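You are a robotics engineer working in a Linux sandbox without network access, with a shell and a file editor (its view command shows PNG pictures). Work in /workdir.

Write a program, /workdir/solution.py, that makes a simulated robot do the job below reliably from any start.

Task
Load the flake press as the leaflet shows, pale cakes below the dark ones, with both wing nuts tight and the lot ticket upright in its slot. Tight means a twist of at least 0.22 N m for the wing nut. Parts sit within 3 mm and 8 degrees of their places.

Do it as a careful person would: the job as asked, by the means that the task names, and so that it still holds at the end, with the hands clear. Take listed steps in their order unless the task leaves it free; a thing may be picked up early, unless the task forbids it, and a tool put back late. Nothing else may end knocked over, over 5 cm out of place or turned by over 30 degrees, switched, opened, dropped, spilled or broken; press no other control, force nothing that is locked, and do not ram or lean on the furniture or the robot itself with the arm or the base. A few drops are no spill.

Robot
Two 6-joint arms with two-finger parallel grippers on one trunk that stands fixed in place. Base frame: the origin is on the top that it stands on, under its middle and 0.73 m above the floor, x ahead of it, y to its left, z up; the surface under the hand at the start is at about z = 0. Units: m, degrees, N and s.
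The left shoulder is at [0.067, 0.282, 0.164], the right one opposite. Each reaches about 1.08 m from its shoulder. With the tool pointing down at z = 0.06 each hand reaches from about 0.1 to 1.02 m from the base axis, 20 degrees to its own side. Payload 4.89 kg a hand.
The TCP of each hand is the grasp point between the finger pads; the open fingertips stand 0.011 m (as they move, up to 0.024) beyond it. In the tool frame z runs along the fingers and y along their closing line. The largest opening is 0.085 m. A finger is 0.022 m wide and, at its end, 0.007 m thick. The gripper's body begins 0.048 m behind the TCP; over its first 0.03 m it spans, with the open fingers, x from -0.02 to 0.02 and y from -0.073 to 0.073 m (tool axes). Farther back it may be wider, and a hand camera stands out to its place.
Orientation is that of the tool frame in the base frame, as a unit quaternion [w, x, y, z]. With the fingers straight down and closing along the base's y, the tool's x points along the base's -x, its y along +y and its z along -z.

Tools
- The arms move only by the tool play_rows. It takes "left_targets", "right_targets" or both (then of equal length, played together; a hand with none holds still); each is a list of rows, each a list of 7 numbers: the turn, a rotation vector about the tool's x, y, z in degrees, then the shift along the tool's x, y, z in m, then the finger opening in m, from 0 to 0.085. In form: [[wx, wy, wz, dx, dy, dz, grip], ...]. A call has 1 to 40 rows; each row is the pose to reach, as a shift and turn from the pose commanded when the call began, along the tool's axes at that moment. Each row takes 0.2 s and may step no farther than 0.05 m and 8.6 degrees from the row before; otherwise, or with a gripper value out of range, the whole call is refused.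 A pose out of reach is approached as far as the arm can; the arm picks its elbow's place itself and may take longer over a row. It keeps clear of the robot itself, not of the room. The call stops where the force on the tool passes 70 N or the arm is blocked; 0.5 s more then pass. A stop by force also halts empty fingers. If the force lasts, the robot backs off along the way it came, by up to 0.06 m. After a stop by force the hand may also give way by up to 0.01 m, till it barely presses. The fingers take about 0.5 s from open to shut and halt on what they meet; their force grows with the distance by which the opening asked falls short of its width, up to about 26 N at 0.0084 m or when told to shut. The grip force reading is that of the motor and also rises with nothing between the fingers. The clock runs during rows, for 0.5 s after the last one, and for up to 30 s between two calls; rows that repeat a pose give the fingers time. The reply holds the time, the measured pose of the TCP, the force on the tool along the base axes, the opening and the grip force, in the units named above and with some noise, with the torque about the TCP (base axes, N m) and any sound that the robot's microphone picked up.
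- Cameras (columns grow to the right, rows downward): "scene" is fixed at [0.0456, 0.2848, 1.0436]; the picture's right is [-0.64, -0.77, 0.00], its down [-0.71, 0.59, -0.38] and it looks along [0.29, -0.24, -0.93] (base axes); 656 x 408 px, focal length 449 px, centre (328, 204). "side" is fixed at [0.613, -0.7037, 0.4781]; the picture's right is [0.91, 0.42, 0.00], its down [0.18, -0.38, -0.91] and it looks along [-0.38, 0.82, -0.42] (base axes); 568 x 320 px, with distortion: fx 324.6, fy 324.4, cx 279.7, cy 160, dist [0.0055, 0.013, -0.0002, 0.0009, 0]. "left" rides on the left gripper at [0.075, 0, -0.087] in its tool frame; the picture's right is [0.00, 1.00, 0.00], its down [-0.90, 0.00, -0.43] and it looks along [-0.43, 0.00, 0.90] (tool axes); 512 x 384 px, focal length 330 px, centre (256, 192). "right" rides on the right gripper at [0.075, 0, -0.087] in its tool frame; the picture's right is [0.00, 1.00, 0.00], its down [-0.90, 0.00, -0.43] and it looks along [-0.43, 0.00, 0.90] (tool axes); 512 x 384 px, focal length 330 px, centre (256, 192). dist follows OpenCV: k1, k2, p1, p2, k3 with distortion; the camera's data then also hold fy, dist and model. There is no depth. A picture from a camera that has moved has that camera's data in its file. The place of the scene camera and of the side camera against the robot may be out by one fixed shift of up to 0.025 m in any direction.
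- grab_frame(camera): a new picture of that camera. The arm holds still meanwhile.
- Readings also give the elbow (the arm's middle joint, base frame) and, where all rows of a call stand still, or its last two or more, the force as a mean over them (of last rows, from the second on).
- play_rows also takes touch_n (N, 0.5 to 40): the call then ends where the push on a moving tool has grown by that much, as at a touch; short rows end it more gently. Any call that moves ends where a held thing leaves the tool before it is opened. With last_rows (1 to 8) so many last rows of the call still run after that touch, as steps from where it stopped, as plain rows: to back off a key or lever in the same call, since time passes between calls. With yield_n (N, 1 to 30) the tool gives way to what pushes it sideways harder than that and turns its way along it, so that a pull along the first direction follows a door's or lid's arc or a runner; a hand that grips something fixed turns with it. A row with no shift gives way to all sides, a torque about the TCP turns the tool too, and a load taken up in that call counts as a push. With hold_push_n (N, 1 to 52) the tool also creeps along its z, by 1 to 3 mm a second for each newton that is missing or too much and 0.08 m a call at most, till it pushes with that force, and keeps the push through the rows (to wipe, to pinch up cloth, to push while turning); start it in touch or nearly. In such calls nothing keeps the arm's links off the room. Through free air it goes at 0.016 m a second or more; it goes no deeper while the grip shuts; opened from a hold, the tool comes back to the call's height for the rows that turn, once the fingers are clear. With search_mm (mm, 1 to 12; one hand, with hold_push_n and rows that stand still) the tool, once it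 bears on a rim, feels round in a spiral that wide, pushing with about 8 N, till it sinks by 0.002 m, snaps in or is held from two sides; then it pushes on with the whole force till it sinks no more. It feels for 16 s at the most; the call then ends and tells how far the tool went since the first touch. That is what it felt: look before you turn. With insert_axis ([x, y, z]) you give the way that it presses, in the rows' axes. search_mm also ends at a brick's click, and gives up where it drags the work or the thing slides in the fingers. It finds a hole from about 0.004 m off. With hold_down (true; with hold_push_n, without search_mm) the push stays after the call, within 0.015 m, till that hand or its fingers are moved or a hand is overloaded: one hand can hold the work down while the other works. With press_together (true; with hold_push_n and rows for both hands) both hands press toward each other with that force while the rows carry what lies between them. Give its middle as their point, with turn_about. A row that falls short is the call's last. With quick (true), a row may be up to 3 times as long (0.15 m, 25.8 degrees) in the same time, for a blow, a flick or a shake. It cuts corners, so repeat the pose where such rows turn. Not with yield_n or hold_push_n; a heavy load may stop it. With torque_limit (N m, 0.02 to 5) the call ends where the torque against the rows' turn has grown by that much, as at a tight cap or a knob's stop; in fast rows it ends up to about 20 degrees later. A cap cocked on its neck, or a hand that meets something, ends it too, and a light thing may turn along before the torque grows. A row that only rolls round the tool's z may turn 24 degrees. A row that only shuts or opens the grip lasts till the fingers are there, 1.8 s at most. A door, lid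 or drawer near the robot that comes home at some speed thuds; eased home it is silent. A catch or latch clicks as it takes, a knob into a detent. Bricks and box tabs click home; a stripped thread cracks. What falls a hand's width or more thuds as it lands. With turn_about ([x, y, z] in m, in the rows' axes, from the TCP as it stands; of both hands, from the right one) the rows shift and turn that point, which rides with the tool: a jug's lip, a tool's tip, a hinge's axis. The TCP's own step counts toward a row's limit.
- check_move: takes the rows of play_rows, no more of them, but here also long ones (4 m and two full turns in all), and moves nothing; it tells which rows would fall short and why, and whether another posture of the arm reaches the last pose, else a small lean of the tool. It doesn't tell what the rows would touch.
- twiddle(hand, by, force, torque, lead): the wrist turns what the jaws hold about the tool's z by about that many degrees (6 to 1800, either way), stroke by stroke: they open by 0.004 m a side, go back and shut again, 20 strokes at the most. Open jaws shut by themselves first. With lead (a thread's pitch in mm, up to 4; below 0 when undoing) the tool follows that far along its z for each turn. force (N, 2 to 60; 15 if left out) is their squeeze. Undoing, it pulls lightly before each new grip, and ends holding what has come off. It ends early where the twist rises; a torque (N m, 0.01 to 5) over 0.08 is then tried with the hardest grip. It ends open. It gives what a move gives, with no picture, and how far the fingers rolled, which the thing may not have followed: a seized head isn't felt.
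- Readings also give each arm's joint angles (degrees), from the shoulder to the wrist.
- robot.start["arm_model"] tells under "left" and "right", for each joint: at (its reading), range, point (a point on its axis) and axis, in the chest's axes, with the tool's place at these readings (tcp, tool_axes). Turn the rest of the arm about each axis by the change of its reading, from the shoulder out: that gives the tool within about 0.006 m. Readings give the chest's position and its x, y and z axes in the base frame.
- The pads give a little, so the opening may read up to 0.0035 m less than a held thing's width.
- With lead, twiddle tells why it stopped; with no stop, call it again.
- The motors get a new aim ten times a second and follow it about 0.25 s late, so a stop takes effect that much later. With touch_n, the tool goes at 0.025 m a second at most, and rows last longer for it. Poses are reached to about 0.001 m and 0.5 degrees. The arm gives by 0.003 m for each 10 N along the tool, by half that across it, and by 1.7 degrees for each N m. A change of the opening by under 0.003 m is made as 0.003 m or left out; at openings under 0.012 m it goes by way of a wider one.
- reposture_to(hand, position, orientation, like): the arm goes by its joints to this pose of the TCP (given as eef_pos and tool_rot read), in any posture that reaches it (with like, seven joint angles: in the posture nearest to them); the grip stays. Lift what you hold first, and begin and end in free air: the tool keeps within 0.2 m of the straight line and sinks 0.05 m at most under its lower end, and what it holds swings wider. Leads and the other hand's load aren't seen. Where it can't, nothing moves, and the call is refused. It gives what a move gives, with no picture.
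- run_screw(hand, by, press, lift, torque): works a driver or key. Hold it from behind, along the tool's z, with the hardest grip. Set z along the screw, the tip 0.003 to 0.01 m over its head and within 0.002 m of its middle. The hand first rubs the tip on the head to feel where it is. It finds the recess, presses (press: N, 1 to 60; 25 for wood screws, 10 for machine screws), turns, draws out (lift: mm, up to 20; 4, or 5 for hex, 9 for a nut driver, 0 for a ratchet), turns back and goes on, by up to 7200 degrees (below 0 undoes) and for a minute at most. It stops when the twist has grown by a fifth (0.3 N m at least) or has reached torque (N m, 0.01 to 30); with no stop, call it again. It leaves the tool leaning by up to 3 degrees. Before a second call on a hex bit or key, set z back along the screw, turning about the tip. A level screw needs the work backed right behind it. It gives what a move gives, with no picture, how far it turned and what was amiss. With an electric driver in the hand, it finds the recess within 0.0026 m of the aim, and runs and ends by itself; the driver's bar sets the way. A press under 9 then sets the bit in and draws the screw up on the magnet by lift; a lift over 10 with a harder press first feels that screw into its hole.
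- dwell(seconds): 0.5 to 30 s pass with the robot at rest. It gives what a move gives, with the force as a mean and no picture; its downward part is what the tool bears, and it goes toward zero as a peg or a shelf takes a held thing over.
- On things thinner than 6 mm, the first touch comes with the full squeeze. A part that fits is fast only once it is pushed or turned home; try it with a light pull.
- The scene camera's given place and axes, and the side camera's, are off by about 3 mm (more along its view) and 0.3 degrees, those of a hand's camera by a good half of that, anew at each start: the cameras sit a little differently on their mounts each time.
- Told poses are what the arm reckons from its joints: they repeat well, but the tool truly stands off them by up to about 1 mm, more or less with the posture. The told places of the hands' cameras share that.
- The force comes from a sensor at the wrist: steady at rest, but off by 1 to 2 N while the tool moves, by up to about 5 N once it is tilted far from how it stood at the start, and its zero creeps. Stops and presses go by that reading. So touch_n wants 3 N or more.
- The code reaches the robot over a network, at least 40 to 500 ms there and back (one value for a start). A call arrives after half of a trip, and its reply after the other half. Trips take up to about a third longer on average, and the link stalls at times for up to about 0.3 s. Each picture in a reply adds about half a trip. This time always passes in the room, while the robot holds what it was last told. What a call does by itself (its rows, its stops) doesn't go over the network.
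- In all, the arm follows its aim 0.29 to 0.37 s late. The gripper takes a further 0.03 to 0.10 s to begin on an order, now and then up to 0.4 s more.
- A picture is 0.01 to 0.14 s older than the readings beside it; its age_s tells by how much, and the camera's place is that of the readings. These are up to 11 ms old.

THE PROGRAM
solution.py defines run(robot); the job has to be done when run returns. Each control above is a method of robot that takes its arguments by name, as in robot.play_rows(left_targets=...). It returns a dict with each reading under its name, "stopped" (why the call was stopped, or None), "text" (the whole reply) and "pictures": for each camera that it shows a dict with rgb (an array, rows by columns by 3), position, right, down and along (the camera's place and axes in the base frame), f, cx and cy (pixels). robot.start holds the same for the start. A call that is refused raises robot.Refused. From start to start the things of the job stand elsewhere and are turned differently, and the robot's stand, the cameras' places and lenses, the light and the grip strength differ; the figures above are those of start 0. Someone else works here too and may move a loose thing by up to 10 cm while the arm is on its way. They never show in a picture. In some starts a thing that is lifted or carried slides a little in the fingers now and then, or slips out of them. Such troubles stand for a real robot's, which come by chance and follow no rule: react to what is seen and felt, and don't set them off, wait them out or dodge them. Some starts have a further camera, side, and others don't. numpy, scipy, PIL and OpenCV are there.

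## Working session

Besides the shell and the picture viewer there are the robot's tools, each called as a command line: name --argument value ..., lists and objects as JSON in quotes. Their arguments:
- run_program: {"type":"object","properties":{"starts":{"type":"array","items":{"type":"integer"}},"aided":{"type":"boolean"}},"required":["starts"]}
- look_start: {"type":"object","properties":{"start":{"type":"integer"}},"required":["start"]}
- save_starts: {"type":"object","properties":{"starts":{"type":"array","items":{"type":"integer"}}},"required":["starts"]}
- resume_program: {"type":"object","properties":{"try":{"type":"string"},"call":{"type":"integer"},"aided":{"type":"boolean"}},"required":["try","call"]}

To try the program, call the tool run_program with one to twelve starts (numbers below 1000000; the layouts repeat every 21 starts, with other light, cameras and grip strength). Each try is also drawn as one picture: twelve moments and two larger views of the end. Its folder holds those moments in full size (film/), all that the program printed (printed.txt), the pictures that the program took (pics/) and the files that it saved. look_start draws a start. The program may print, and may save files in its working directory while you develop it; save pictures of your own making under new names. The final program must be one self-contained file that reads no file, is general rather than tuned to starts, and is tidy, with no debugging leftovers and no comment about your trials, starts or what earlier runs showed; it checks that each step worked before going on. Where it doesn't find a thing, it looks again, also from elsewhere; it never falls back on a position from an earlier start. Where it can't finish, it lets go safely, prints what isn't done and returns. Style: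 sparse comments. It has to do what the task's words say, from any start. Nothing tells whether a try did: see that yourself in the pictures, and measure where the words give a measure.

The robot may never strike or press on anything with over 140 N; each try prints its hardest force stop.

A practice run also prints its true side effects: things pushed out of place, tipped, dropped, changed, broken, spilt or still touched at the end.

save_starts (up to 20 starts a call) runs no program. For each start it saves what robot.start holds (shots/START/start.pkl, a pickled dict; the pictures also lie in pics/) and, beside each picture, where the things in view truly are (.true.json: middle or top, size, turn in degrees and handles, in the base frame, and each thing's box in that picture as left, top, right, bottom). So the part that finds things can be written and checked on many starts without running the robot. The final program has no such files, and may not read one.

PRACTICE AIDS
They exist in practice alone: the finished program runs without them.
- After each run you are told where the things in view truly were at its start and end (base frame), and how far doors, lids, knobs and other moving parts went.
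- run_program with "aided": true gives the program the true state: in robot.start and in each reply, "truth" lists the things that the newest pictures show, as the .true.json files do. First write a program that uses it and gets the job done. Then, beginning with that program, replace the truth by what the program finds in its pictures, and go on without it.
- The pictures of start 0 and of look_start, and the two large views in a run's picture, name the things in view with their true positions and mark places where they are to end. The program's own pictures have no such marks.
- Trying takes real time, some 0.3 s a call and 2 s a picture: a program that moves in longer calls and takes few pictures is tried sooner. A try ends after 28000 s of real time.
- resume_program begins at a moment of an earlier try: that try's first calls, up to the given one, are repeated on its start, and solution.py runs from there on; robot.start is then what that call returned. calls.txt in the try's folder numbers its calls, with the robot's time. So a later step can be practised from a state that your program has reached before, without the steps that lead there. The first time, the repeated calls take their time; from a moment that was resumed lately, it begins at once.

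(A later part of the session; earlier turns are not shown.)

```bash
cd /workdir && sed -n 480,1010p solution.py
```

```text
    def foot(self):
        return carry(self.T, self.shape.corners)[:, 2].min()

    def at(self, T):
        return Part(self.kind, T, self.held)

    def distance(self, points):
        half = self.shape.size / 2
        return box_distance(carry(inv(self.T), points), np.array([[-half, half]])).min()


class View:
    def __init__(self, picture, hand):
        self.hand = hand
        self.told = pose(picture['position'], np.column_stack([picture[k] for k in ('right', 'down', 'along')]))
        self.f, self.centre = picture['f'], np.array([picture['cx'], picture['cy']]) - 0.5
        self.rgb = cv2.GaussianBlur(picture['rgb'].astype(np.float32), (0, 0), 0.7)
        light = np.log(self.rgb + 4)
        self.chroma, self.light = light[..., [0, 2]] - light[..., [1]], light[..., 1]
        self.maps = {}
        self.blind = self.cover(carry(hand.T, hand_corners(hand.gap)[:8]), 7)
        if hand.load:
            self.blind |= self.cover(hand.load.at(hand.T @ hand.load.T).solids, 10)
        if hand.cast is None:
            u, v = self.chroma[self.blind == 0].T
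            green = (u < -0.08) & (v < 0.04) & (v > -0.3)
            hand.cast = np.array([np.median(u[green]), np.median(v[green])]) - MAT_CHROMA

    @property
    def T(self):
        return self.told @ self.hand.mount

    def project(self, points):
        local = carry(inv(self.T), points)
        return self.f * local[..., :2] / np.maximum(local[..., 2:], 0.01) + self.centre

    def point(self, pixel, z):
        ray = self.T[:3, :3] @ np.append((pixel - self.centre) / self.f, 1)
        return self.T[:3, 3] + ray * (z - self.T[2, 3]) / ray[2]

    def cover(self, solids, grow):
        mask = np.zeros(self.light.shape, np.uint8)
        for solid in solids:
            cv2.fillConvexPoly(mask, cv2.convexHull(self.project(solid).round().astype(np.int32)), 1)
        return (cv2.erode if grow < 0 else cv2.dilate)(mask, np.ones((2 * abs(grow) + 1,) * 2, np.uint8))

    def sees(self, pixels, held=False):
        size = np.array(self.blind.shape[::-1])
        inside = ((pixels > 1) & (pixels < size - 2)).all(-1)
        col, row = np.moveaxis(pixels.clip(0, size - 1).round().astype(int), -1, 0)
        return inside if held else inside & (self.blind[row, col] == 0)

    def tint(self, colour):
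        """How well each pixel matches a colour, from 0 to 1."""
        if colour not in self.maps:
            u, v = np.moveaxis(self.chroma - self.hand.cast, -1, 0)
            grey = ramp(np.hypot(u - 0.005, 0.75 * (v + 0.02)), 0.16, 0.08)
            glint = ramp(v + 2.5 * u, 0, -0.1) * ramp(v - 0.22 * ramp(self.light, 5.15, 5.4), -0.27, -0.37)
            self.maps[colour] = {
                'mat': lambda: ramp(u, -0.06, -0.14) * ramp(v, 0.06, -0.02),
                'wood': lambda: ramp(np.hypot(u - 0.16, 0.7 * (v + 0.29)), 0.12, 0.05),
                'yellow': lambda: np.maximum(ramp(v, -0.36, -0.56) * ramp(v + 1.6 * u, 0.08, -0.08), glint),
                'brown': lambda: ramp(u, 0.18, 0.29) * ramp(v + 1.6 * u, -0.08, 0.08) * ramp(v + 0.42 * u, 0.04, -0.04),
                'red': lambda: ramp(u, 0.18, 0.42) * ramp(v + 0.48 * u, -0.04, 0.06),
                'blue': lambda: ramp(v, 0.05, 0.3),
                'white': lambda: grey * ramp(self.light, 4.3, 4.7),
                'steel': lambda: grey * ramp(self.light, 5.2, 4.8),
            }[colour]().astype(np.float32)
        return self.maps[colour]


def sample(image, pixels):
    pixels = pixels.astype(np.float32)
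    return cv2.remap(image, pixels[..., 0], pixels[..., 1], cv2.INTER_LINEAR, borderMode=cv2.BORDER_REPLICATE)


def in_sight(part, points, view, others):
    """Which of these points of a part nothing hides from the camera."""
    world = carry(part.T, points)
    seen = view.sees(view.project(world), part.held)
    if part.slotted and not part.held:
        seen &= points[:, 2] > -0.012
    for body in (part, *others):
        if seen.any() and (body is part or near_ray(body, part, view)):
            back = inv(body.T)
            seen[seen] = ~body.shape.hides(carry(back, world[seen]), carry(back, view.T[:3, 3]))
    return seen


def near_ray(body, part, view):
    reach = (norm(body.shape.size) + norm(part.shape.size)) / 2
    return segment_distance(body.T[None, :3, 3], part.T[:3, 3], view.T[:3, 3]) < reach


def contour(part, view, others, creases=False):
    """The part's visible edges: world points, pixels, outward normals, and which of them are on the outline."""
    shape = part.shape
    rays = carry(inv(part.T), view.T[:3, 3]) - shape.points
    left, right = (shape.left * rays).sum(1) > 0, (shape.right * rays).sum(1) > 0
    picks = np.flatnonzero((left != right) | (left & shape.crisp & creases))
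    picks = picks[in_sight(part, shape.points[picks], view, others)]
    world = carry(part.T, shape.points[picks])
    pixels, ahead, outside = view.project(carry(part.T, shape.points[picks] + MM * np.array(
        [np.zeros((len(picks), 3)), shape.tangents[picks], (shape.left + shape.right)[picks]])))
    normals = (ahead - pixels)[:, ::-1] * (1, -1)
    lengths = norm(normals, axis=1)
    normals *= (np.where((normals * (outside - pixels)).sum(1) < 0, -1, 1) / (lengths + 1e-9))[:, None]
    return world, pixels, normals, (left != right)[picks], lengths * norm(world - view.T[:3, 3], axis=1) / (view.f * MM)


def edge_offsets(part, view, pixels, normals, rim, reach):
    """How far along each normal the picture's edge lies, and how clear it is."""
    step = max(0.5, reach / 8)
    ticks = np.arange(-round(reach / step) - 4, round(reach / step) + 5) * step
    lines = pixels[:, None] + ticks[:, None] * normals[:, None]
    tint = sample(view.tint(part.colour), lines)
    total = np.cumsum(tint, axis=1)
    drop = (total[:, 3:-5] - total[:, :-8] - total[:, 7:-1] + total[:, 4:-4]) / 3
    strength = drop.clip(0)
    if reach < FINE:
        rgb = sample(view.rgb, lines)
        slope = norm(rgb[:, 5:-3] - rgb[:, 3:-5], axis=2) / (rgb.mean((1, 2))[:, None] + 30)
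        strength = slope * np.where(rim[:, None], 0.15 + strength, 0.4)
    strength = strength * view.sees(lines[:, 4:-4] + 2 * normals[:, None], part.held)
    ticks = ticks[4:-4]
    best = (strength * (1 - 0.4 * (ticks / reach) ** 2)).argmax(1).clip(1, len(ticks) - 2)
    before, peak, after = np.take_along_axis(slope if reach < FINE else strength, best[:, None] + (-1, 0, 1), 1).T
    nudge = (0.5 * (before - after) / np.minimum(before - 2 * peak + after, -1e-4)).clip(-1, 1)
    clarity = np.take_along_axis(strength, best[:, None], 1)[:, 0]
    return ticks[best] + nudge * step, ramp(clarity, 0.01, 0.12) if reach < FINE else ramp(clarity, 0.15, 0.7)


FINE = 3.5
MOUNT_SPREAD = (2.0, 2.0, 2.5, 0.2, 0.2, 0.2)


def fit(part, views, spread, reaches, others=(), frame=None, calibrate=None):
    """Pull a part's edges onto the pictures; spread is the doubt of its pose along and about the frame's axes (mm, degrees)."""
    scale = np.array(([MM] * 3 + [np.pi / 180] * 3) * 2)
    stiffness = 1 / (np.array((*spread, *MOUNT_SPREAD)) * scale) ** 2
    if calibrate is None:
        stiffness[6:] *= 1e12
    frame = pose(part.T[:3, 3]) if frame is None else frame
    start, moved = inv(frame) @ part.T, np.zeros(12)
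    for reach in reaches:
        rows, offsets, weights = [np.zeros((0, 12))], [[]], [[]]
        for view in views:
            world, pixels, normals, rim, length = contour(part, view, others, reach < FINE)
            if len(world) < 4:
                continue
            offset, clarity = edge_offsets(part, view, pixels, normals, rim, reach)
            local = carry(inv(view.T), world)
            pull = np.column_stack([normals, -(normals * local[:, :2]).sum(1) / local[:, 2]]) * view.f / local[:, 2:]
            along, lever = pull @ view.T[:3, :3].T @ frame[:3, :3], carry(inv(frame), world) - moved[:3]
            rows.append(np.hstack([along, np.cross(lever, along), -pull, -np.cross(local, pull)]))
            offsets.append(offset)
            weights.append(clarity * length.clip(0, 1))
        J, offsets, weights = np.vstack(rows), np.concatenate(offsets), np.concatenate(weights)
        if calibrate is not None:
            moved[6:] = untwist(calibrate.mount)
        noise, step = max(0.6, 0.3 * reach), np.zeros(12)
        for width in (3 * noise, 1.5 * noise, noise):
            w = 0.25 * weights / noise ** 2 / (1 + ((offsets - J @ step) / width) ** 2)
            step = np.linalg.solve(J.T @ (J * w[:, None]) + np.diag(stiffness), J.T @ (w * offsets) - stiffness * moved)
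        moved += step
        part = part.at(frame @ twist(moved[:6]) @ start)
        if calibrate is not None:
            calibrate.mount = twist(moved[6:])
    part.score = match(part, views, others)
    return part


def edge_share(part, view, others=(), least=4):
    """What share of a part's visible edges the picture bears out; all of them if too few can be seen to tell."""
    _, pixels, normals, rim, length = contour(part, view, others, creases=True)
    if length.clip(0, 1).sum() < least:
        return 1
    offset, clarity = edge_offsets(part, view, pixels, normals, rim, 3)
    return np.average(clarity * ramp(np.abs(offset), 2, 1), weights=length.clip(0, 1))


def match(part, views, others=()):
    """How well the pictures show this part here: its colour within its outline, less that just outside."""
    scores, weights = [0], [0.05]
    for view in views:
        _, pixels, normals, _, length = contour(part, view, others)
        if len(pixels) < 6:
            continue
        skin = part.shape.skin[::max(1, len(part.shape.skin) // 400)]
        inner = view.project(carry(part.T, skin[in_sight(part, skin, view, others)]))
        outer = pixels + 2.5 * normals
        own = view.cover(part.solids, 0)
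        free = view.sees(outer, part.held) & (sample(own, outer[None])[0] == 0)
        if len(inner) and free.any():
            tint = view.tint(part.colour)
            lining = np.average(sample(tint, (pixels - (3 if part.shape is CAKE else 1.5) * normals)[None])[0], weights=length)
            inside = (sample(tint, inner[None]).mean() + lining) / 2
            scores.append(inside - np.average(sample(tint, outer[None, free])[0], weights=length[free]))
            weights.append(len(inner) / len(skin))
    return np.average(scores, weights=weights)


# ---------------------------------------------------------------- finding things

CELL = 0.003
CHART = np.moveaxis(np.mgrid[0.02:0.75:CELL, -0.75:0.75:CELL], 0, -1)
BOARD_HALF = np.array([0.114, 0.114])
LEAFLET = np.array([(x, y, z) for x, z in ((0, 0), (0.193, 0.265), (0.193, 0)) for y in (-0.225, 0.225)])
LOOSE, FLAT = (15, 15, 10, 12, 12, 25), (15, 15, 0.01, 0.01, 0.01, 25)
LEVELS = (0, BOARD_TOP, BOARD_TOP + 9)


def chart(views, colour, z):
    """The bench from above at this height: 1 where it has the colour, -1 where not, 0 where unseen."""
    total, count = 0, 1e-6
    for view in views:
        pixels = view.project(np.dstack([CHART, np.full(CHART.shape[:2], z)]))
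        seen = view.sees(pixels)
        total, count = total + seen * (2 * sample(view.tint(colour), pixels) - 1), count + seen
    return (total / count).astype(np.float32)


def find_patch(image, inner, outer, yaws):
    """Where the image is high in the inner rectangle and low in the rest of the outer one: (score, pose)."""
    reach = int(norm(np.abs(outer).max(0)) / CELL) + 1
    cells = np.moveaxis(np.mgrid[-reach:reach + 1, -reach:reach + 1], 0, -1) * CELL
    best = -np.inf, None
    for yaw in yaws:
        local = cells @ turn(Z, yaw)[:2, :2]
        inside, within = (ramp(np.minimum(local - low, high - local).min(2), -CELL / 2, CELL / 2) for low, high in (inner, outer))
        kernel = inside / inside.sum() - (within - inside) / (within - inside).sum()
        scores = cv2.filter2D(image, -1, kernel, borderType=cv2.BORDER_CONSTANT) / 2
        if scores.max() > best[0]:
            best = scores.max(), shift(*CHART[np.unravel_index(scores.argmax(), scores.shape)]) @ turn(Z, yaw)
    return best


def within(T, half):
    return (np.abs((CHART - T[:2, 3]) @ T[:2, :2]) < half).all(2)


def find_leaflet(views):
    image = chart(views, 'white', 0.004) - chart(views, 'mat', 0)
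    score, T = find_patch(image / 2, ((0, -0.21), (0.02, 0.21)), ((-0.02, -0.25), (0.02, 0.25)), range(-20, 21, 2))
    return carry(T, LEAFLET) if score > 0.35 else None


def find_boards(views):
    image = (chart(views, 'wood', BOARD_TOP * MM) - chart(views, 'mat', BOARD_TOP * MM)) / 2
    boards = []
    for _ in range(2):
        score, T = find_patch(image, (-BOARD_HALF, BOARD_HALF), (-BOARD_HALF - 0.012, BOARD_HALF + 0.012), range(-45, 45))
        if score > 0.35:
            boards.append(T)
            image[within(T, BOARD_HALF)] = -1
    return boards


def find_press(views):
    """The press's pose, but for which of its long sides has the slot."""
    half = PRESS.size[:2] / 2
    score, T = find_patch(chart(views, 'steel', BED_TOP * MM), (-half, half), (-half - 0.02, half + 0.02), range(0, 180, 3))
    return T if score > 0.25 else None


def slot_darkness(press, views, others):
    line = np.linspace((-12, SLOT_Y, SLOT_TOP + 0.5), (12, SLOT_Y, SLOT_TOP + 0.5), 25) * MM
    light = [sample(view.light, view.project(carry(press.T, line))[None])[0][in_sight(press, line, view, others)]
             - np.median(view.light[view.tint('steel') > 0.5]) for view in views]
    return -np.concatenate([*light, [0]]).mean()


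def resting(kind):
    """The turns in which a part may come to lie."""
    if kind == 'wing nut':
        ways = [(np.eye(4), 180), (turn(X, 122), 360)] + [(turn(X, 90) @ turn(Z, roll), 360) for roll in (-22, 22)]
    else:
        ways = [(np.eye(4), {'die spring': 1, 'yoke bar': 180, 'lot ticket': 180}.get(kind, 90)), (turn(X, 90), 180)]
    if kind == 'lot ticket':
        ways.append((turn(Y, 90), 180))
    return [turn(Z, yaw) @ R for R, span in ways for yaw in range(0, span, 10 if kind == 'yoke bar' else 30)]


def right_way_up(part):
    if part.kind != 'wing nut' and part.T[2, 2] < 0:
        part.T = part.T @ turn(X, 180)
    return part


def print_on_top(ticket, views, others):
    """The ticket with its top at the end that bears the print."""
    lead = 0
    for view, face in itertools.product(views, (-2.05, 2.05)):
        shades = []
        for end in (1, -1):
            patch = box(np.linspace(-10, 10, 15), [face], end * np.linspace(11, 21, 11)) * MM
            seen = in_sight(Part(ticket.kind, ticket.T, True), patch, view, others)
            if seen.mean() > 0.7:
                pixels = view.project(carry(ticket.T, patch[seen]))
                shades.append((sample(view.light, pixels[None]).std(), sample(view.tint('yellow'), pixels[None]).mean()))
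        if len(shades) == 2 and min(tint for _, tint in shades) > 0.6:
            lead += shades[0][0] - shades[1][0]
    return ticket if lead > -0.03 else ticket.at(ticket.T @ turn(X, 180))


def touches(part, other):
    return part.distance(other.skin) < 0.005


def settle(part, views, others):
    """Fit the part again as resting on the bench, a board or a pedestal, and level if it nearly is."""
    upward = max((s * axis for axis in part.T[:3, :3].T for s in (1, -1)), key=lambda axis: axis[2])
    slack = 7 if views[0].T[2, 3] > 0.35 else 3.5
    T = part.T
    if angle(upward, Z) < 1.7 * slack:
        T = pose(T[:3, 3], (turn(swing(upward, Z), 1) @ T)[:3, :3])
    levels = LEVELS if part.kind == 'parting plate' else LEVELS[:2]
    drop = min((level * MM - part.at(T).foot for level in levels), key=abs)
    propped = any(touches(part, other) for other in others)
    part.score -= 0.1 if propped else 0.2 if abs(drop) < slack * MM else 0.25
    if abs(drop) < slack * MM:
        return max(part, fit(part.at(shift(z=drop) @ T), views, FLAT, (5, 3, 2, 2), others), key=lambda part: part.score)
    return part


def height_seen(colour, view, pixel, views):
    """The height at which the ray through this pixel has this colour in all views."""
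    heights = np.arange(0, 0.15, 0.002)
    ray = np.array([view.point(pixel, z) for z in heights])
    agreement = np.prod([0.05 + np.where(v.sees(v.project(ray)), sample(v.tint(colour), v.project(ray)[None])[0], 0.5)
                         for v in views], axis=0)
    return np.average(heights, weights=agreement ** 2)


def recognise(kinds, view, pixels, views, others, floor):
    """The part that best explains what this view shows at one of these pixels."""
    views = [v for v in views if v.sees(v.project(view.point(pixels[0], 0.02)))]
    reach = 8 if view.T[2, 3] > 0.35 else 14
    guesses = []
    for kind, pixel in itertools.product(kinds, pixels):
        ground = floor(view.point(pixel, 0.02)[None])[0]
        aloft = height_seen(COLOURS[kind], view, pixel, views)
        for height in [0] + [aloft] * int(aloft > ground + SHAPES[kind].size.min() / 2 + 0.012):
            tries = [Part(kind, pose(view.point(pixel, max(height, ground - Part(kind, R).foot))) @ R) for R in resting(kind)]
            tries = [fit(part, [view], FLAT, (reach, reach * 0.6), others) for part in tries]
            guesses += sorted(tries, key=lambda part: -part.score)[:7 if kind == 'wing nut' else 3]
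    best = max(part.score for part in guesses)
    guesses = [fit(part, views, LOOSE, (reach, reach * 0.7, 5, 4, 3, 2, 2), others) for part in guesses if part.score > best - 0.3]
    guesses = [right_way_up(part) for part in guesses if -0.008 < part.foot < 0.14]
    guesses = [settle(part, views, others) for part in guesses]
    return max(guesses, key=lambda part: part.score + 0.04 * part.upright, default=None)


def scrutinise(part, views, others, floor):
    """The best account of a part that is seen from close by, whether it lies as was thought or tilted otherwise."""
    def refit(T):
        return settle(right_way_up(fit(part.at(T), views, LOOSE, (14, 10, 7, 5, 4, 3, 2, 2), others)), views, others)

    def merit(seen):
        return seen.score + 0.5 * np.mean([edge_share(seen, view, others) for view in views])

    first = refit(part.T)
    if first.score > 0.7 and merit(first) > 1.05 and first.T[2, 2] > 0.99:
        return first
    rivals = [refit(first.T @ turn(axis, tilt)) for axis in (X, Y, Z) for tilt in (-22, 22)]
    for view in views:
        shown = np.argwhere(view.tint(part.colour) * view.cover(first.solids, 12) > 0.5)[:, ::-1]
        if len(shown) > 100:
            rivals.append(recognise([part.kind], view, [shown.mean(0)], views, others, floor) or first)
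    best = max(rivals, key=merit)
    best = best if merit(best) > merit(first) + 0.04 else first
    return best if merit(best) > 0.66 else None


def blobs(view, mask):
    """Patches of a mask that are the size of a part or two: (rank, pixels at their middle, the patch)."""
    count, labels, stats, middles = cv2.connectedComponentsWithStats(mask)
    hidden = cv2.dilate(np.pad(view.blind, 1, constant_values=1), np.ones((7, 7), np.uint8))[1:-1, 1:-1]
    depth = cv2.distanceTransform(mask, cv2.DIST_L2, 3)
    for i in range(1, count):
        area = stats[i, cv2.CC_STAT_AREA] * (view.T[2, 3] / view.f) ** 2
        if 0.00009 < area < 0.013 and stats[i, cv2.CC_STAT_AREA] > 20:
            patch = labels == i
            thickest = np.array(np.unravel_index((depth * patch).argmax(), mask.shape)[::-1], float)
            yield area * (0.3 if hidden[patch].any() else 1), [middles[i]] + [thickest] * int(norm(thickest - middles[i]) > 8), patch


def cloth(view):
    """Where a view from above shows more blue in one piece than two springs would."""
    blue = cv2.morphologyEx((view.tint('blue') > 0.5).astype(np.uint8), cv2.MORPH_CLOSE, np.ones((11, 11), np.uint8))
    _, labels, stats, _ = cv2.connectedComponentsWithStats(blue)
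    large = stats[:, cv2.CC_STAT_AREA] * (view.T[2, 3] / view.f) ** 2 > 0.003
    return cv2.dilate(blue * large[labels], np.ones((9, 9), np.uint8))


def find_parts(views, kinds, known, floor, sure):
    """All parts of these kinds that the views show, with at least this score, besides the known ones."""
    found = []
    for colour in dict.fromkeys(COLOURS[kind] for kind in kinds):
        masks = [cv2.morphologyEx((view.tint(colour) > 0.5).astype(np.uint8), cv2.MORPH_CLOSE, np.ones((3, 3), np.uint8))
                 * (1 - view.blind) for view in views]
        fresh = [part for part in known if part.colour == colour]
        for _ in range(30):
            for (view, mask), part in itertools.product(zip(views, masks), fresh):
                above = [solid for other in known if other.foot > part.T[2, 3] for solid in other.solids]
                mask[view.cover(part.solids, 3) > view.cover(above, -2)] = 0
            spots = [(*blob, view, mask) for view, mask in zip(views, masks) for blob in blobs(view, mask)
                     if on_bench(view.point(blob[1][0], 0.02))]
            if not spots:
                break
            _, pixels, patch, view, mask = max(spots, key=lambda spot: spot[0])
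            part = recognise([k for k in kinds if COLOURS[k] == colour], view, pixels, views, known + found, floor)
            fresh = [part] if part and part.score > sure and not any(overlap(part, p) for p in known + found) else []
            found += fresh
            if not fresh:
                mask[patch] = 0
    return sorted(found, key=lambda part: -part.score)


def on_bench(point):
    return 0.04 < point[0] < 0.66 and abs(point[1]) < 0.64


def overlap(part, other):
    return other.kind != 'press' and (np.abs(carry(inv(other.T), part.T[:3, 3])) < other.shape.size / 2).all()


def stand_under(part):
    """Points of the pedestal or the holder that a plate or the ticket is laid out on."""
    if part.kind == 'parting plate' and part.foot > (BOARD_TOP + 5) * MM:
        half, top = (13, 13), part.foot
    elif part.slotted:
        half, top = (19, 8), part.foot + 0.012
    else:
        return []
    grid = box(*(np.linspace(-h, h, 10) for h in half), [0]) * MM
    return carry(shift(*part.T[:2, 3], top) @ turn(Z, heading(part.T[:3, 0])), grid)


# ---------------------------------------------------------------- planning

STACK = ('pale cake', 'parting plate', 'dark cake', 'follower block', 'yoke bar', 'die spring', 'wing nut')
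ON_STUD = ('die spring', 'wing nut')
DEPTHS = {  # how far below a part's middle the fingertips go, best first, in mm
    'pale cake': (5, 3, 1, -1, -3), 'dark cake': (6, 4, 2, 0, -2), 'parting plate': (5, 3.5, 2, 1.4),
    'follower block': (7, 3, -1, -4, -7), 'yoke bar': (4, 2.5, 1), 'die spring': (7, 4, 0, -4),
    'wing nut': (9, 8, 7, 6, 5, 4), 'lot ticket': (-15, -17.5, -19, -20.5),
}
LOWEST_TIPS = {'pale cake': 25, 'lot ticket': GUIDE_TOP + 1.5}  # any lower, and the fingers would come down on the guides
HALF_WAY, AS_IT_LAY = 100, 200  # the costs of setting a part down without standing it up
Grasp = namedtuple('Grasp', 'cost T width opening')
Plan = namedtuple('Plan', 'cost goal end')


class Obstacles:
    def __init__(self, groups, boards):
        self.points = np.vstack([points for points, _ in groups])
        self.margins = np.concatenate([np.full(len(points), margin) for points, margin in groups])
        self.boards = boards

    def floor(self, points):
        over = [(np.abs(carry(inv(T), points)[:, :2]) < BOARD_HALF + 0.003).all(1) for T in self.boards]
        return BOARD_TOP * MM * np.any([np.zeros(len(points)), *over], axis=0)


def seat(kind, end):
    """Where a part belongs, in the press's frame."""
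    height = SHAPES[kind].size[2] / 2 + BED_TOP * MM
    if kind == 'lot ticket':
        return shift(0, SLOT_Y * MM, height)
    x = 0 if kind == 'yoke bar' else STUD_X if kind in ON_STUD else POCKET_X
    return shift(end * x * MM, 0, height + sum(SHAPES[k].size[2] for k in STACK[:STACK.index(kind)]))


def stances(kind):
    """The turns of a part that leave it standing as it should."""
    step = 15 if kind in ON_STUD else 180 if kind in ('yoke bar', 'lot ticket') else 90
    flips = (0,) if kind in ('wing nut', 'lot ticket') else (0, 180)
    return [turn(Z, yaw) @ turn(X, flip) for flip in flips for yaw in range(0, 360, step)]


def closing_lines(part):
    x, y, z = part.T[:3, :3].T
    if part.kind in ON_STUD and not part.upright:
        lines = [unit(np.cross(z, Z))] + [z] * (part.kind == 'die spring')
    elif part.kind == 'die spring':
        lines = [np.cos(a) * x + np.sin(a) * y for a in np.radians(np.arange(0, 180, 15))]
    else:
        lines = [y] if part.slotted else [x, y, z]
    return [s * c for c in lines for s in (1, -1) if abs(c[2]) < 0.5]


def grasps(hand, part, ground, failed):
    """All the ways in which this hand can take the part where it lies, best first; those like a failed one come late."""
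    found, obstacles = [], ground.obstacles
    corners = carry(part.T, part.shape.corners)
    for closing in closing_lines(part):
        width = np.ptp(corners @ closing)
        if width > 0.07:
            continue
        up = part.T[:3, 2] if part.upright else unit(Z - closing * closing[2])
        centre, depths = part.T[:3, 3], np.array(DEPTHS[part.kind]) * MM
        if part.kind == 'wing nut' and width > 0.03:  # by its wing tips
            centre = carry(part.T, 0.0058 * Z) - 0.015 * abs(part.T[2, 0]) * Z
        if part.on_edge:
            depths = [-0.003]  # leaves room under the fingers for leaning it over
        elif not part.upright:
            deepest = min(((centre - corners) @ up).max() - 0.9 * MM, 0.009)
            depths = deepest - (np.array([0, 0.5]) if deepest < 0.004 else np.arange(5)) * MM
        pointed = part.kind in ON_STUD or part.kind == 'lot ticket' and width > 0.01
        square = pose(centre, np.column_stack([np.cross(closing, -up), closing, -up]))
        if part.kind == 'yoke bar':
            square = square @ shift(x=0.018)  # brings one of its holes under the camera
        for pitch in (0, 5, -5, 12, -12, 20, -20, 27, -27, 34, -34, 41, -41, 48, -48):
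            aimed = square @ turn(Y, pitch)
            lean = angle(aimed[:3, 2], -Z)
            if lean > 52 or abs(pitch) > 20 and part.kind == 'yoke bar':
                continue
            from_behind = part.kind == 'wing nut' and angle(aimed[:3, 2], part.T[:3, 2]) < 45
            aside = pointed * (0.01 if from_behind else 0.008) * min(1, abs(pitch) / 30)  # the pads' lower corners grip
            for (i, depth), spare in itertools.product(enumerate(depths), (0.016, 0.008)):
                bite = (depth - (0.011 - aside) * abs(np.sin(np.radians(pitch)))) / np.cos(np.radians(pitch))
                T = aimed @ shift(x=aside * np.sign(pitch), z=bite - fingertip(width))
                if hand.posture(T)[0] < 0:
                    break
                if hand.room(T, obstacles, width) < 0:
                    continue
                room = min(hand.room(T @ shift(z=-back), obstacles, width + spare) for back in (0.045, 0.025, 0.01, 0))
                if room > 0:
                    cost = 0.3 * lean + abs(pitch) + 4 * i + 6 * (spare < 0.01) + 4 * max(0, 2 - room / MM)
                    cost += 60 * sum(turned(T, other) < 20 for other in failed) + 2 * ground.brushes(T, width + spare)
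```

```bash
cd /workdir/runs; head -5 073_start700014/calls.txt | cut -c1-260; echo; for s in 700014 700019; do echo == $s; grep -n -i -E "stop|touch|reach|block|thud" 073_start$s/calls.txt | cut -c1-230 | head -24; done; cat /tmp/mont2.py
```

```text
1 2.2 s play_rows
2 6.1 s play_rows
3 6.3 s check_move
4 8.4 s play_rows
5 8.7 s grab_frame

== 700014
== 700019
import os,cv2,numpy as np,sys
d='/workdir/runs/%s/pics/'%sys.argv[1]; a,b,n=map(int,sys.argv[2:5]); step=int(sys.argv[5]) if len(sys.argv)>5 else 1
fs=sorted([f for f in os.listdir(d) if f.endswith('.png')],key=lambda f:int(f.split('_')[0]))
fs=[f for f in fs if a<=int(f.split('_')[0])<=b][::step]
ims=[]
for f in fs[:n]:
    im=cv2.resize(cv2.imread(d+f),(224,168),interpolation=cv2.INTER_AREA); cv2.putText(im,f[:-4],(2,14),0,0.45,(0,255,255),1); ims.append(im)
while len(ims)%7: ims.append(ims[0]*0)
cv2.imwrite('/tmp/m.png',np.vstack([np.hstack(ims[i:i+7]) for i in range(0,len(ims),7)]))
```

```bash
cd /workdir && sed -n 1010,1360p solution.py
```

```text
                    cost += 60 * sum(turned(T, other) < 20 for other in failed) + 2 * ground.brushes(T, width + spare)
                    found.append(Grasp(cost + 0.01 * abs(hand.posture(T)[1]), T, width, width + spare))
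                    break
    return sorted(found, key=lambda grasp: grasp.cost)


def pinches(hand, part, ground, failed):
    """Ways to take a part that is lodged or hard to reach by whatever sticks up of it, best first."""
    found, skin = [], np.vstack([part.skin, *part.solids])
    step = {'die spring': 30, 'parting plate': 45, 'pale cake': 45, 'dark cake': 45}.get(part.kind, 90)
    axes = [part.T[:3, 2]] + [(part.T @ turn(Z, yaw))[:3, 0] for yaw in range(0, 180, step)]
    axes = [axis for axis in axes if abs(axis[2]) < 0.8]
    for axis, sign, pitch, aside in itertools.product(axes, (1, -1), (0, 15, -15, 30, -30, 45, -45), (0, 0.007, -0.007)):
        down = unit(axis * axis[2] - Z)
        R = pose(R=np.column_stack([sign * np.cross(axis, down), sign * axis, down])) @ turn(Y, pitch)
        lean = angle(R[:3, 2], -Z)
        local = carry(inv(R), skin)
        for bite in (0.016, 0.012, 0.008, 0.005) * int(lean < 52):
            tip = local[:, 2].min() + bite
            x = local[local[:, 2] < tip, 0].mean() + aside
            across, higher = (local[(local[:, 2] < z) & (np.abs(local[:, 0] - x) < 0.011), 1] for z in (tip, tip - 0.003))
            width = np.ptp(across) if len(higher) else 0
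            if not 0.003 < width < 0.074 or np.ptp(higher) < width - 0.0015 or bite > np.ptp(local[:, 2]) + 0.004:
                continue  # the pads need two sides that don't taper
            T = R @ shift(x, across.min() + width / 2, tip - fingertip(width))
            if min(hand.room(T @ shift(z=-back), ground.obstacles, width + spare)
                   for back, spare in ((0, 0), (0, 0.01), (0.015, 0.01), (0.045, 0.01))) > 0:
                cost = 0.3 * lean + (3 * (0.016 - bite) + abs(aside) + 0.6 * width) / MM
                cost += 60 * sum(turned(T, other) < 20 for other in failed)
                found.append(Grasp(cost + 0.01 * abs(hand.posture(T)[1]), T, width, width + 0.01))
                break
    return sorted(found, key=lambda grasp: grasp.cost)


def fitting(hand, load, width, press, ends, obstacles, bound=np.inf):
    """The best way to bring a part, held like this, to its seat."""
    best = None
    kind = load.kind
    if kind == 'wing nut' and not 0.01 < width < 0.03:
        return None
    limit = 3 if kind == 'wing nut' else 6 if kind in STACK[:3] else 21
    for end, stance in itertools.product(ends, stances(kind)):
        goal = press @ seat(kind, end) @ stance
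        tips = carry(goal @ inv(load.T), hand_corners(width)[:2])[..., 2].min()
        goal = shift(z=max(0, LOWEST_TIPS.get(kind, 0) * MM - tips)) @ goal
        T = goal @ inv(load.T)
        lean = angle(T[:3, 2], -Z)
        if lean > limit or kind not in ON_STUD and abs(T[:3, 1] @ press[:3, 1]) < 0.9:
            continue
        roll = hand.posture(T)[1]
        cost = lean + (0.05 * abs(roll - 150) if kind == 'wing nut' else 0.02 * abs(roll)) + 0.5 * max(0, abs(roll) - 160)
        if cost < bound:
            room = min(hand.room(shift(z=up) @ T, obstacles, width + spare_in_press(kind))
                       for up in (0, 0.015, 0.03, hover_height(goal, kind)))
            cost += 4 * max(0, 3 - room / MM)
            if room > 0 and cost < bound:
                best, bound = Plan(cost, goal, end), cost
    return best


def spare_in_press(kind):
    return 0 if kind == 'lot ticket' else 0.008


def hover_height(goal, kind):
    return STUD_TOP * MM + 0.018 - Part(kind, goal).foot


class Ground:
    """The bare stretches of the mat and of the boards."""

    def __init__(self, bare, obstacles):
        bare = bare.astype(np.uint8)
        self.clutter = cv2.morphologyEx(1 - bare, cv2.MORPH_OPEN, np.ones((13, 13), np.uint8))
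        for T in obstacles.boards:
            bare[within(T, BOARD_HALF + 0.004) & ~within(T, BOARD_HALF - 0.004)] = 0
        bare[self.cells(obstacles.points)] = 0
        self.clear = cv2.distanceTransform(bare, cv2.DIST_L2, 5) * CELL
        self.obstacles = obstacles

    @staticmethod
    def cells(points):
        return tuple(((points[:, :2] - CHART[0, 0]) / CELL).round().astype(int).clip(0, np.array(CHART.shape[:2]) - 1).T)

    def brushes(self, T, gap):
        """How many corners of the hand would lie low over something of unknown height, such as a cloth."""
        corners = carry(T, hand_corners(gap)).reshape(-1, 3)
        return np.count_nonzero(self.clutter[self.cells(corners[corners[:, 2] < CLOTH_TOP])])

    def strips(self, places):
        """For a bar that is centred on each of these places: the room beside its middle line at the best yaw, and that yaw."""
        lines = [np.linspace(-0.09, 0.09, 13)[:, None, None] * turn(Z, yaw)[:2, 0] + places for yaw in range(0, 180, 3)]
        clear = np.array([self.clear[self.cells(line.reshape(-1, 2))].reshape(len(line), -1).min(0) for line in lines])
        return clear.max(0), 3 * clear.argmax(0)

    def spots(self, hand, part):
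        """Roomy places near the part, where this hand can reach straight down, each with the yaws to try there."""
        places, is_bar = CHART[::3, ::3].reshape(-1, 2), part.kind == 'yoke bar'
        clear, along = self.strips(places) if is_bar else (self.clear[::3, ::3].ravel(), None)
        worth = np.minimum(clear, 0.06) - 0.1 * norm(places - part.T[:2, 3], axis=1)
        spots = []
        for i in np.argsort(-worth):
            if clear[i] < np.sort(part.shape.size)[1] / 2 + 0.012 or any(norm(places[i] - p[:2]) < 0.04 for p, _ in spots):
                continue
            spot = np.append(places[i], self.obstacles.floor(np.append(places[i], 0)[None]))
            if part.upright and not part.held and norm(places[i] - part.T[:2, 3]) < 0.03:
                continue
            yaws = (along[i] - 180, along[i]) if is_bar else (-90, -45, 0, 45, 90)
            reached = (hand.room(pointing(spot + 0.026 * Z, yaw), self.obstacles, 0.06) > 0.003 for yaw in yaws)
            if any(reached) if is_bar else all(reached):
                spots.append((spot, yaws if is_bar else range(-180, 180, 30)))
                if len(spots) == 8:
                    break
        return spots


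def stagings(hand, load, width, was_up, spots, ground, bound=np.inf):
    """Ways to set a held part down, best first: upright, or so that it tips upright, or else as it lay."""
    tips_back = {'wing nut': 44, 'die spring': 12}.get(load.kind, 0)
    x, y, z = load.T[:3, :3].T
    others = {'wing nut': [], 'lot ticket': [(HALF_WAY, x, 0, 0), (HALF_WAY, -x, 0, 0)]}.get(load.kind, [(0, -z, tips_back, 0)])
    if load.kind in ('yoke bar', 'parting plate') and width < 0.02:  # taken on its edge, it is leant sideways until it falls flat
        others += [(10, up, 0, lean) for up in (x, -x, y, -y) for lean in (36, -36)]
    slant, ways = -np.degrees(np.arcsin(was_up[1])) * (abs(was_up[1]) > 0.3), []
    for price, up, slack, lean in [(0, z, tips_back, 0), *others, (AS_IT_LAY, was_up * (1, 0, 1), 0, slant)]:
        ideal = wrap(180 - np.degrees(np.arctan2(up[0], up[2])))
        for pitch in {np.clip(ideal, -limit, limit) for limit in (50, 56, 62, 68)}:
            if abs(up[1]) < 0.3 and abs(ideal - pitch) <= slack:
                cost = price + abs(ideal - pitch) + 0.2 * abs(pitch)
                ways += [(cost + rank + 0.01 * abs(yaw) + 30 * brushing, spot, yaw, pitch, lean, brushing)
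                         for rank, (spot, yaws) in enumerate(spots) for yaw in yaws for brushing in (False, True)]
    for cost, spot, yaw, pitch, lean, brushing in sorted(ways, key=lambda way: way[0]):
        if cost >= bound:
            break
        R = pose(R=(pointing((0, 0, 0), yaw) @ turn(X, lean) @ turn(Y, pitch) @ load.T)[:3, :3])
        part = load.at(pose(spot - load.at(R).foot * Z) @ R)
        drop = max(0, spot[2] + 1.2 * MM - carry(part.T @ inv(load.T), hand_corners(width)[:2])[..., 2].min())
        T = shift(z=drop) @ part.T @ inv(load.T)
        if drop >= 0.005 or brushing != any(ground.brushes(A, width) for A in (T, T @ shift(z=-0.045))):
            continue
        if abs(hand.posture(T)[1]) < 160 and ground.clear[ground.cells(part.skin)].min() > 0.008 and all(
                hand.room(A, ground.obstacles, width + 0.012) > 0 for A in (T, T @ shift(z=-0.045), shift(z=0.03) @ T)):
            yield Plan(cost, T @ load.T, None)


def drags(hand, part, ground):
    """Ways to draw a part to more room with the shut fingertips on its top, best first: (from, to)."""
    obstacles, skin = ground.obstacles, part.skin
    top = np.append(part.T[:2, 3], skin[norm(skin[:, :2] - part.T[:2, 3], axis=1) < 0.012, 2].max())

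    def worth(step):
        reach = np.mean([hand.posture(pointing(top * (1, 1, 0) + step + 0.026 * Z, yaw))[0] > 0 for yaw in (-90, 0, 90)])
        return min(ground.clear[ground.cells(skin + step)].min(), 0.035) + 0.03 * reach - 0.1 * norm(step)

    def leeway(step):
        in_board = (skin[:, 2] < obstacles.floor(skin + step) - 2 * MM).mean()
        return np.array([min(part.distance(obstacles.points - step), 0.004), -0.02 * in_board])

    steps = [length * turn(Z, way)[:3, 0] for length in (0.02, 0.04, 0.06, 0.08) for way in range(0, 360, 15)]
    for step in sorted(steps, key=worth, reverse=True):
        if all((leeway(t * step) > leeway(0 * step) - MM).all() for t in np.linspace(0.1, 1, 7)):
            for pitch, yaw in itertools.product((0, 12, -12, 24, -24, 36, -36), range(-90, 271, 30)):
                T = pointing(top, yaw, pitch) @ shift(x=0.009 * np.sign(pitch), z=-fingertip(0))
                if all(hand.room(pose(p) @ T, obstacles, 0) > 0.002 for p in (0 * step, step / 2, step, 0.03 * Z, step + 0.03 * Z)):
                    yield T, pose(step) @ T
                    break


def best_grasp(part, options, finish):
    """Of these grasps, the one that goes best with what is to follow, with the cost of both."""
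    best, bound = None, np.inf
    for grasp in options:
        plan = grasp.cost < bound and finish(part.at(inv(grasp.T) @ part.T), grasp, bound - grasp.cost)
        if plan:
            bound = grasp.cost + plan.cost
            best = grasp._replace(cost=bound)
    return best


# ---------------------------------------------------------------- the job

ENDS = {kind: (0,) if kind in ('yoke bar', 'lot ticket') else (-1, 1) for kind in STACK + ('lot ticket',)}
OVERHEAD = turn(Z, 90) @ turn(X, 180) @ inv(CAMERA)
LOOKOUTS = ((0.40, 0.34), (0.40, 0.10), (0.31, 0.16), (0.31, 0.42))
VIEWPOINTS = ((0, 25), (-80, -5), (0, -5), (80, -5), (-45, 55), (45, 55), (0, 55), (-45, 25), (-90, 55), (0, 40), (-45, 40))
NEAR = (6, 6, 0.01, 0.01, 0.01, 8)
PITCH = 0.00125
THREAD, RUN_DOWN = 2230, 1980  # degrees from a stud's top to the nut's seat, and how many of them run free
SNUG, TIGHT = 0.15, 0.36
MOST_SETBACKS, MOST_MOVES = 12, 60  # without progress
UNMEASURABLE = ValueError, IndexError, ArithmeticError, cv2.error  # from a picture that shows too little


class Job:
    def __init__(self, robot):
        self.hands = [Hand(robot, side) for side in ('left', 'right')]
        self.troubles = Setback, robot.Refused, *UNMEASURABLE
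        self.active, self.located_by, self.just_located = self.hands[0], None, False
        self.leaflet = self.press = self.bare = None
        self.boards, self.loose, self.stands, self.doubted, self.failures = [], [], [], [], []
        self.seated = {}
        self.nut_holds = {}
        self.tight = False

    # what is where

    @property
    def assembly(self):
        return [Part(kind, self.press.T @ T) for (kind, _), T in self.seated.items()]

    def besides(self, part=None):
        return [other for other in (self.press, *self.assembly, *self.loose) if other is not part]

    def on_press(self, part):
        return part.foot > 0.015 and touches(part, self.press)

    def open_ends(self, kind):
        return [end for end in ENDS[kind] if (kind, end) not in self.seated]

    def obstacles(self, skip=None):
        groups = [(np.zeros((1, 3)), 0)] + [(points, MM) for points in self.stands]
        groups += [(part.skin, 2 * MM) for part in self.loose if part is not skip]
        if self.press:
            groups += [(part.skin, 0.3 * MM) for part in (self.press, *self.assembly)]
        if self.leaflet is not None:
            low, high = (np.linspace(*edge, 60) for edge in self.leaflet[:4].reshape(2, 2, 3))
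            groups.append((np.linspace(low, high, 40).reshape(-1, 3), 0.01))
        return Obstacles(groups, self.boards)

    def travel(self, hand, goal, then=()):
        arrived = hand.go(goal, self.obstacles(), then)
        self.check_hold(hand)
        if not arrived:
            raise Setback('the hand did not get to where it was going')

    def take_over(self, hand):
        if self.active is not hand:
            self.travel(self.active, self.active.home)
        self.active = hand

    def survey(self, wide):
        views = []
        for hand in sorted(self.hands, key=lambda hand: hand is not self.active):
            self.take_over(hand)
            views += [hand.look() for x, y in LOOKOUTS[:4 if wide else 2]
                      if hand.go(shift(x, y * hand.sign, 0.48) @ OVERHEAD, self.obstacles())]
        if self.leaflet is None:
            self.leaflet = find_leaflet(views)
        for view in views:
            view.blind |= cloth(view) | view.cover([self.leaflet] * (self.leaflet is not None), 4)
        if len(self.boards) < 2:
            self.boards = find_boards(views)
        self.spot_press(views)
        self.check_seats(self.locate_press(self.active))
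        wanted = {kind: len(self.open_ends(kind)) - sum(bool(h.load) and h.load.kind == kind for h in self.hands) for kind in ENDS}
        found = find_parts(views, [kind for kind in ENDS if wanted[kind]], [self.press, *self.assembly], self.obstacles().floor,
                           0.3 if wide else 0.45)
        found.sort(key=lambda part: sum(other.kind == part.kind and apart(other.T, part.T) < 0.015 for other in self.doubted))
        self.loose = [part for kind in ENDS for part in [p for p in found if p.kind == kind][:wanted[kind]]]
        self.stands = self.stands or [points for points in map(stand_under, self.loose) if len(points)]
        for view in views:
            hidden = view.cover([solid for part in self.loose for solid in part.solids], 4)
            view.maps['bare'] = np.max([view.tint('mat'), view.tint('wood'), hidden], axis=0)
        self.bare = (chart(views, 'bare', 0.005) > 0.1) & within(shift(0.33, 0), (0.2, 0.56))

    def spot_press(self, views):
        if self.press and match(self.press, views, self.assembly) > 0.4:
            return
        T = find_press(views)
        if T is None:
            raise Setback('the press is not in sight')
        if self.press and T[:3, 0] @ self.press.T[:3, 0] < 0:
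            T = T @ turn(Z, 180)
        self.press, self.located_by = fit(Part('press', T), views, FLAT, (6, 4, 3, 2)), None

    def locate_press(self, hand):
        """Measure the press from three sides with this hand's camera, which also tells how that camera sits."""
        self.located_by = None
        above = (*self.press.T[:2, 3], 0.23 if hand.load else 0.19)
        views = [hand.look() for yaw in (-100, 0, 100) if hand.go(pointing(above, yaw - 30 * hand.sign), self.obstacles())]
        others = self.besides(self.press)
        sides = [fit(self.press.at(self.press.T @ turn(Z, yaw)), views, FLAT, (12, 8, 6, 4, 3), others) for yaw in (0, 180)]
        press = sides[0] if self.seated else max(sides, key=lambda side: slot_darkness(side, views, others))
        press = fit(press, views, FLAT, (4, 3, 3, 2, 2, 1.5), others, calibrate=None if hand.calibrated else hand)
        if len(views) < 2 or press.score < 0.4:
            raise Setback('the press is not where it was seen')
        self.press, self.located_by, self.just_located, hand.calibrated = press, hand, True, True
        return views

    def shows_seated(self, views, kind, end):
        part = Part(kind, self.press.T @ seat(kind, end))
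        others = [other for other in self.besides() if apart(other.T, part.T) > MM]
        seen = fit(part, views, (3, 3, 1, 3, 3, 5) if len(views) == 1 else (4, 4, 4, 8, 8, 8), (8, 5, 3, 2, 2), others)
        return seen.score > 0.25 and apart(seen.T, part.T) < 0.003 and angle(seen.T[:3, 2], Z) < 8

    def check_seats(self, views):
        """A part that left the fingers over the press may have fallen into place."""
        kind = self.next_step()
        if kind in ENDS and kind != 'wing nut':
            for end in self.open_ends(kind):
                if self.shows_seated(views, kind, end):
                    self.seated[kind, end] = seat(kind, end)

    def press_in_place(self, view):
        others = self.besides(self.press)
        seen = fit(self.press, [view], (0.7, 0.7, 0.01, 0.01, 0.01, 0.4), (3, 2), others)
        trusted, self.just_located = self.just_located, False
        return trusted or edge_share(seen, view, others, least=50) > 0.25

    def inspect(self, hand, part):
        """Measure a loose part from close by."""
        self.doubted.append(part)
        views, others, obstacles = [], self.besides(part), self.obstacles()
        for distance, (yaw, pitch) in itertools.product((0.26, 0.32) if part.kind == 'yoke bar' else (0.2, 0.26), VIEWPOINTS):
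            R = pointing((0, 0, 0), yaw * hand.sign, pitch)
            T = pose(part.T[:3, 3] - carry(R @ CAMERA, (0, -0.012, distance))) @ R
            eye = (T @ CAMERA)[:3, 3]
            if len(views) < 3 and all(angle(eye - part.T[:3, 3], v.T[:3, 3] - part.T[:3, 3]) > 25 for v in views):
                if all(hand.room(T, obstacles, gap) > 0.005 for gap in (0, 0.04, OPEN)) and hand.go(T, obstacles):
                    views.append(hand.look())
        if len(views) < 2:
            raise Setback(f'the {part.kind} cannot be seen from close by')
        seen = scrutinise(part, views, others, obstacles.floor)
        if not seen:
            raise Setback(f'the {part.kind} is not where it was seen')
        self.doubted.pop()
        part.T, part.measured = (print_on_top(seen, views, others) if part.kind == 'lot ticket' else seen).T, True

    # taking a part

    def failures_at(self, part):
        return [T for place, T in self.failures if apart(place, part.T) < 0.006]

    def grasp_for(self, hand, part, kind):
        """A grasp that leads to the part's seat, if its turn has come, or else to a better place on the bench."""
        obstacles, failed = self.obstacles(part), self.failures_at(part)
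        if len(failed) % 3 == 2:
            return None  # it is time to shift it some other way
        ground = Ground(self.bare, obstacles)
        options = grasps(hand, part, ground, failed)
        if not options and (len(failed) > 2 or self.on_press(part)):
            options = pinches(hand, part, ground, failed)
        ends = self.open_ends(kind) if part.kind == kind else []
        direct = best_grasp(part, options, lambda load, grasp, bound: fitting(
            hand, load, grasp.width, self.press.T, ends, obstacles, bound))
        if direct or not options:
            return direct
        spots = ground.spots(hand, part)
        return best_grasp(part, options, lambda load, grasp, bound: next(stagings(
            hand, load, grasp.width, grasp.T[2, :3], spots, ground, bound), None))
```

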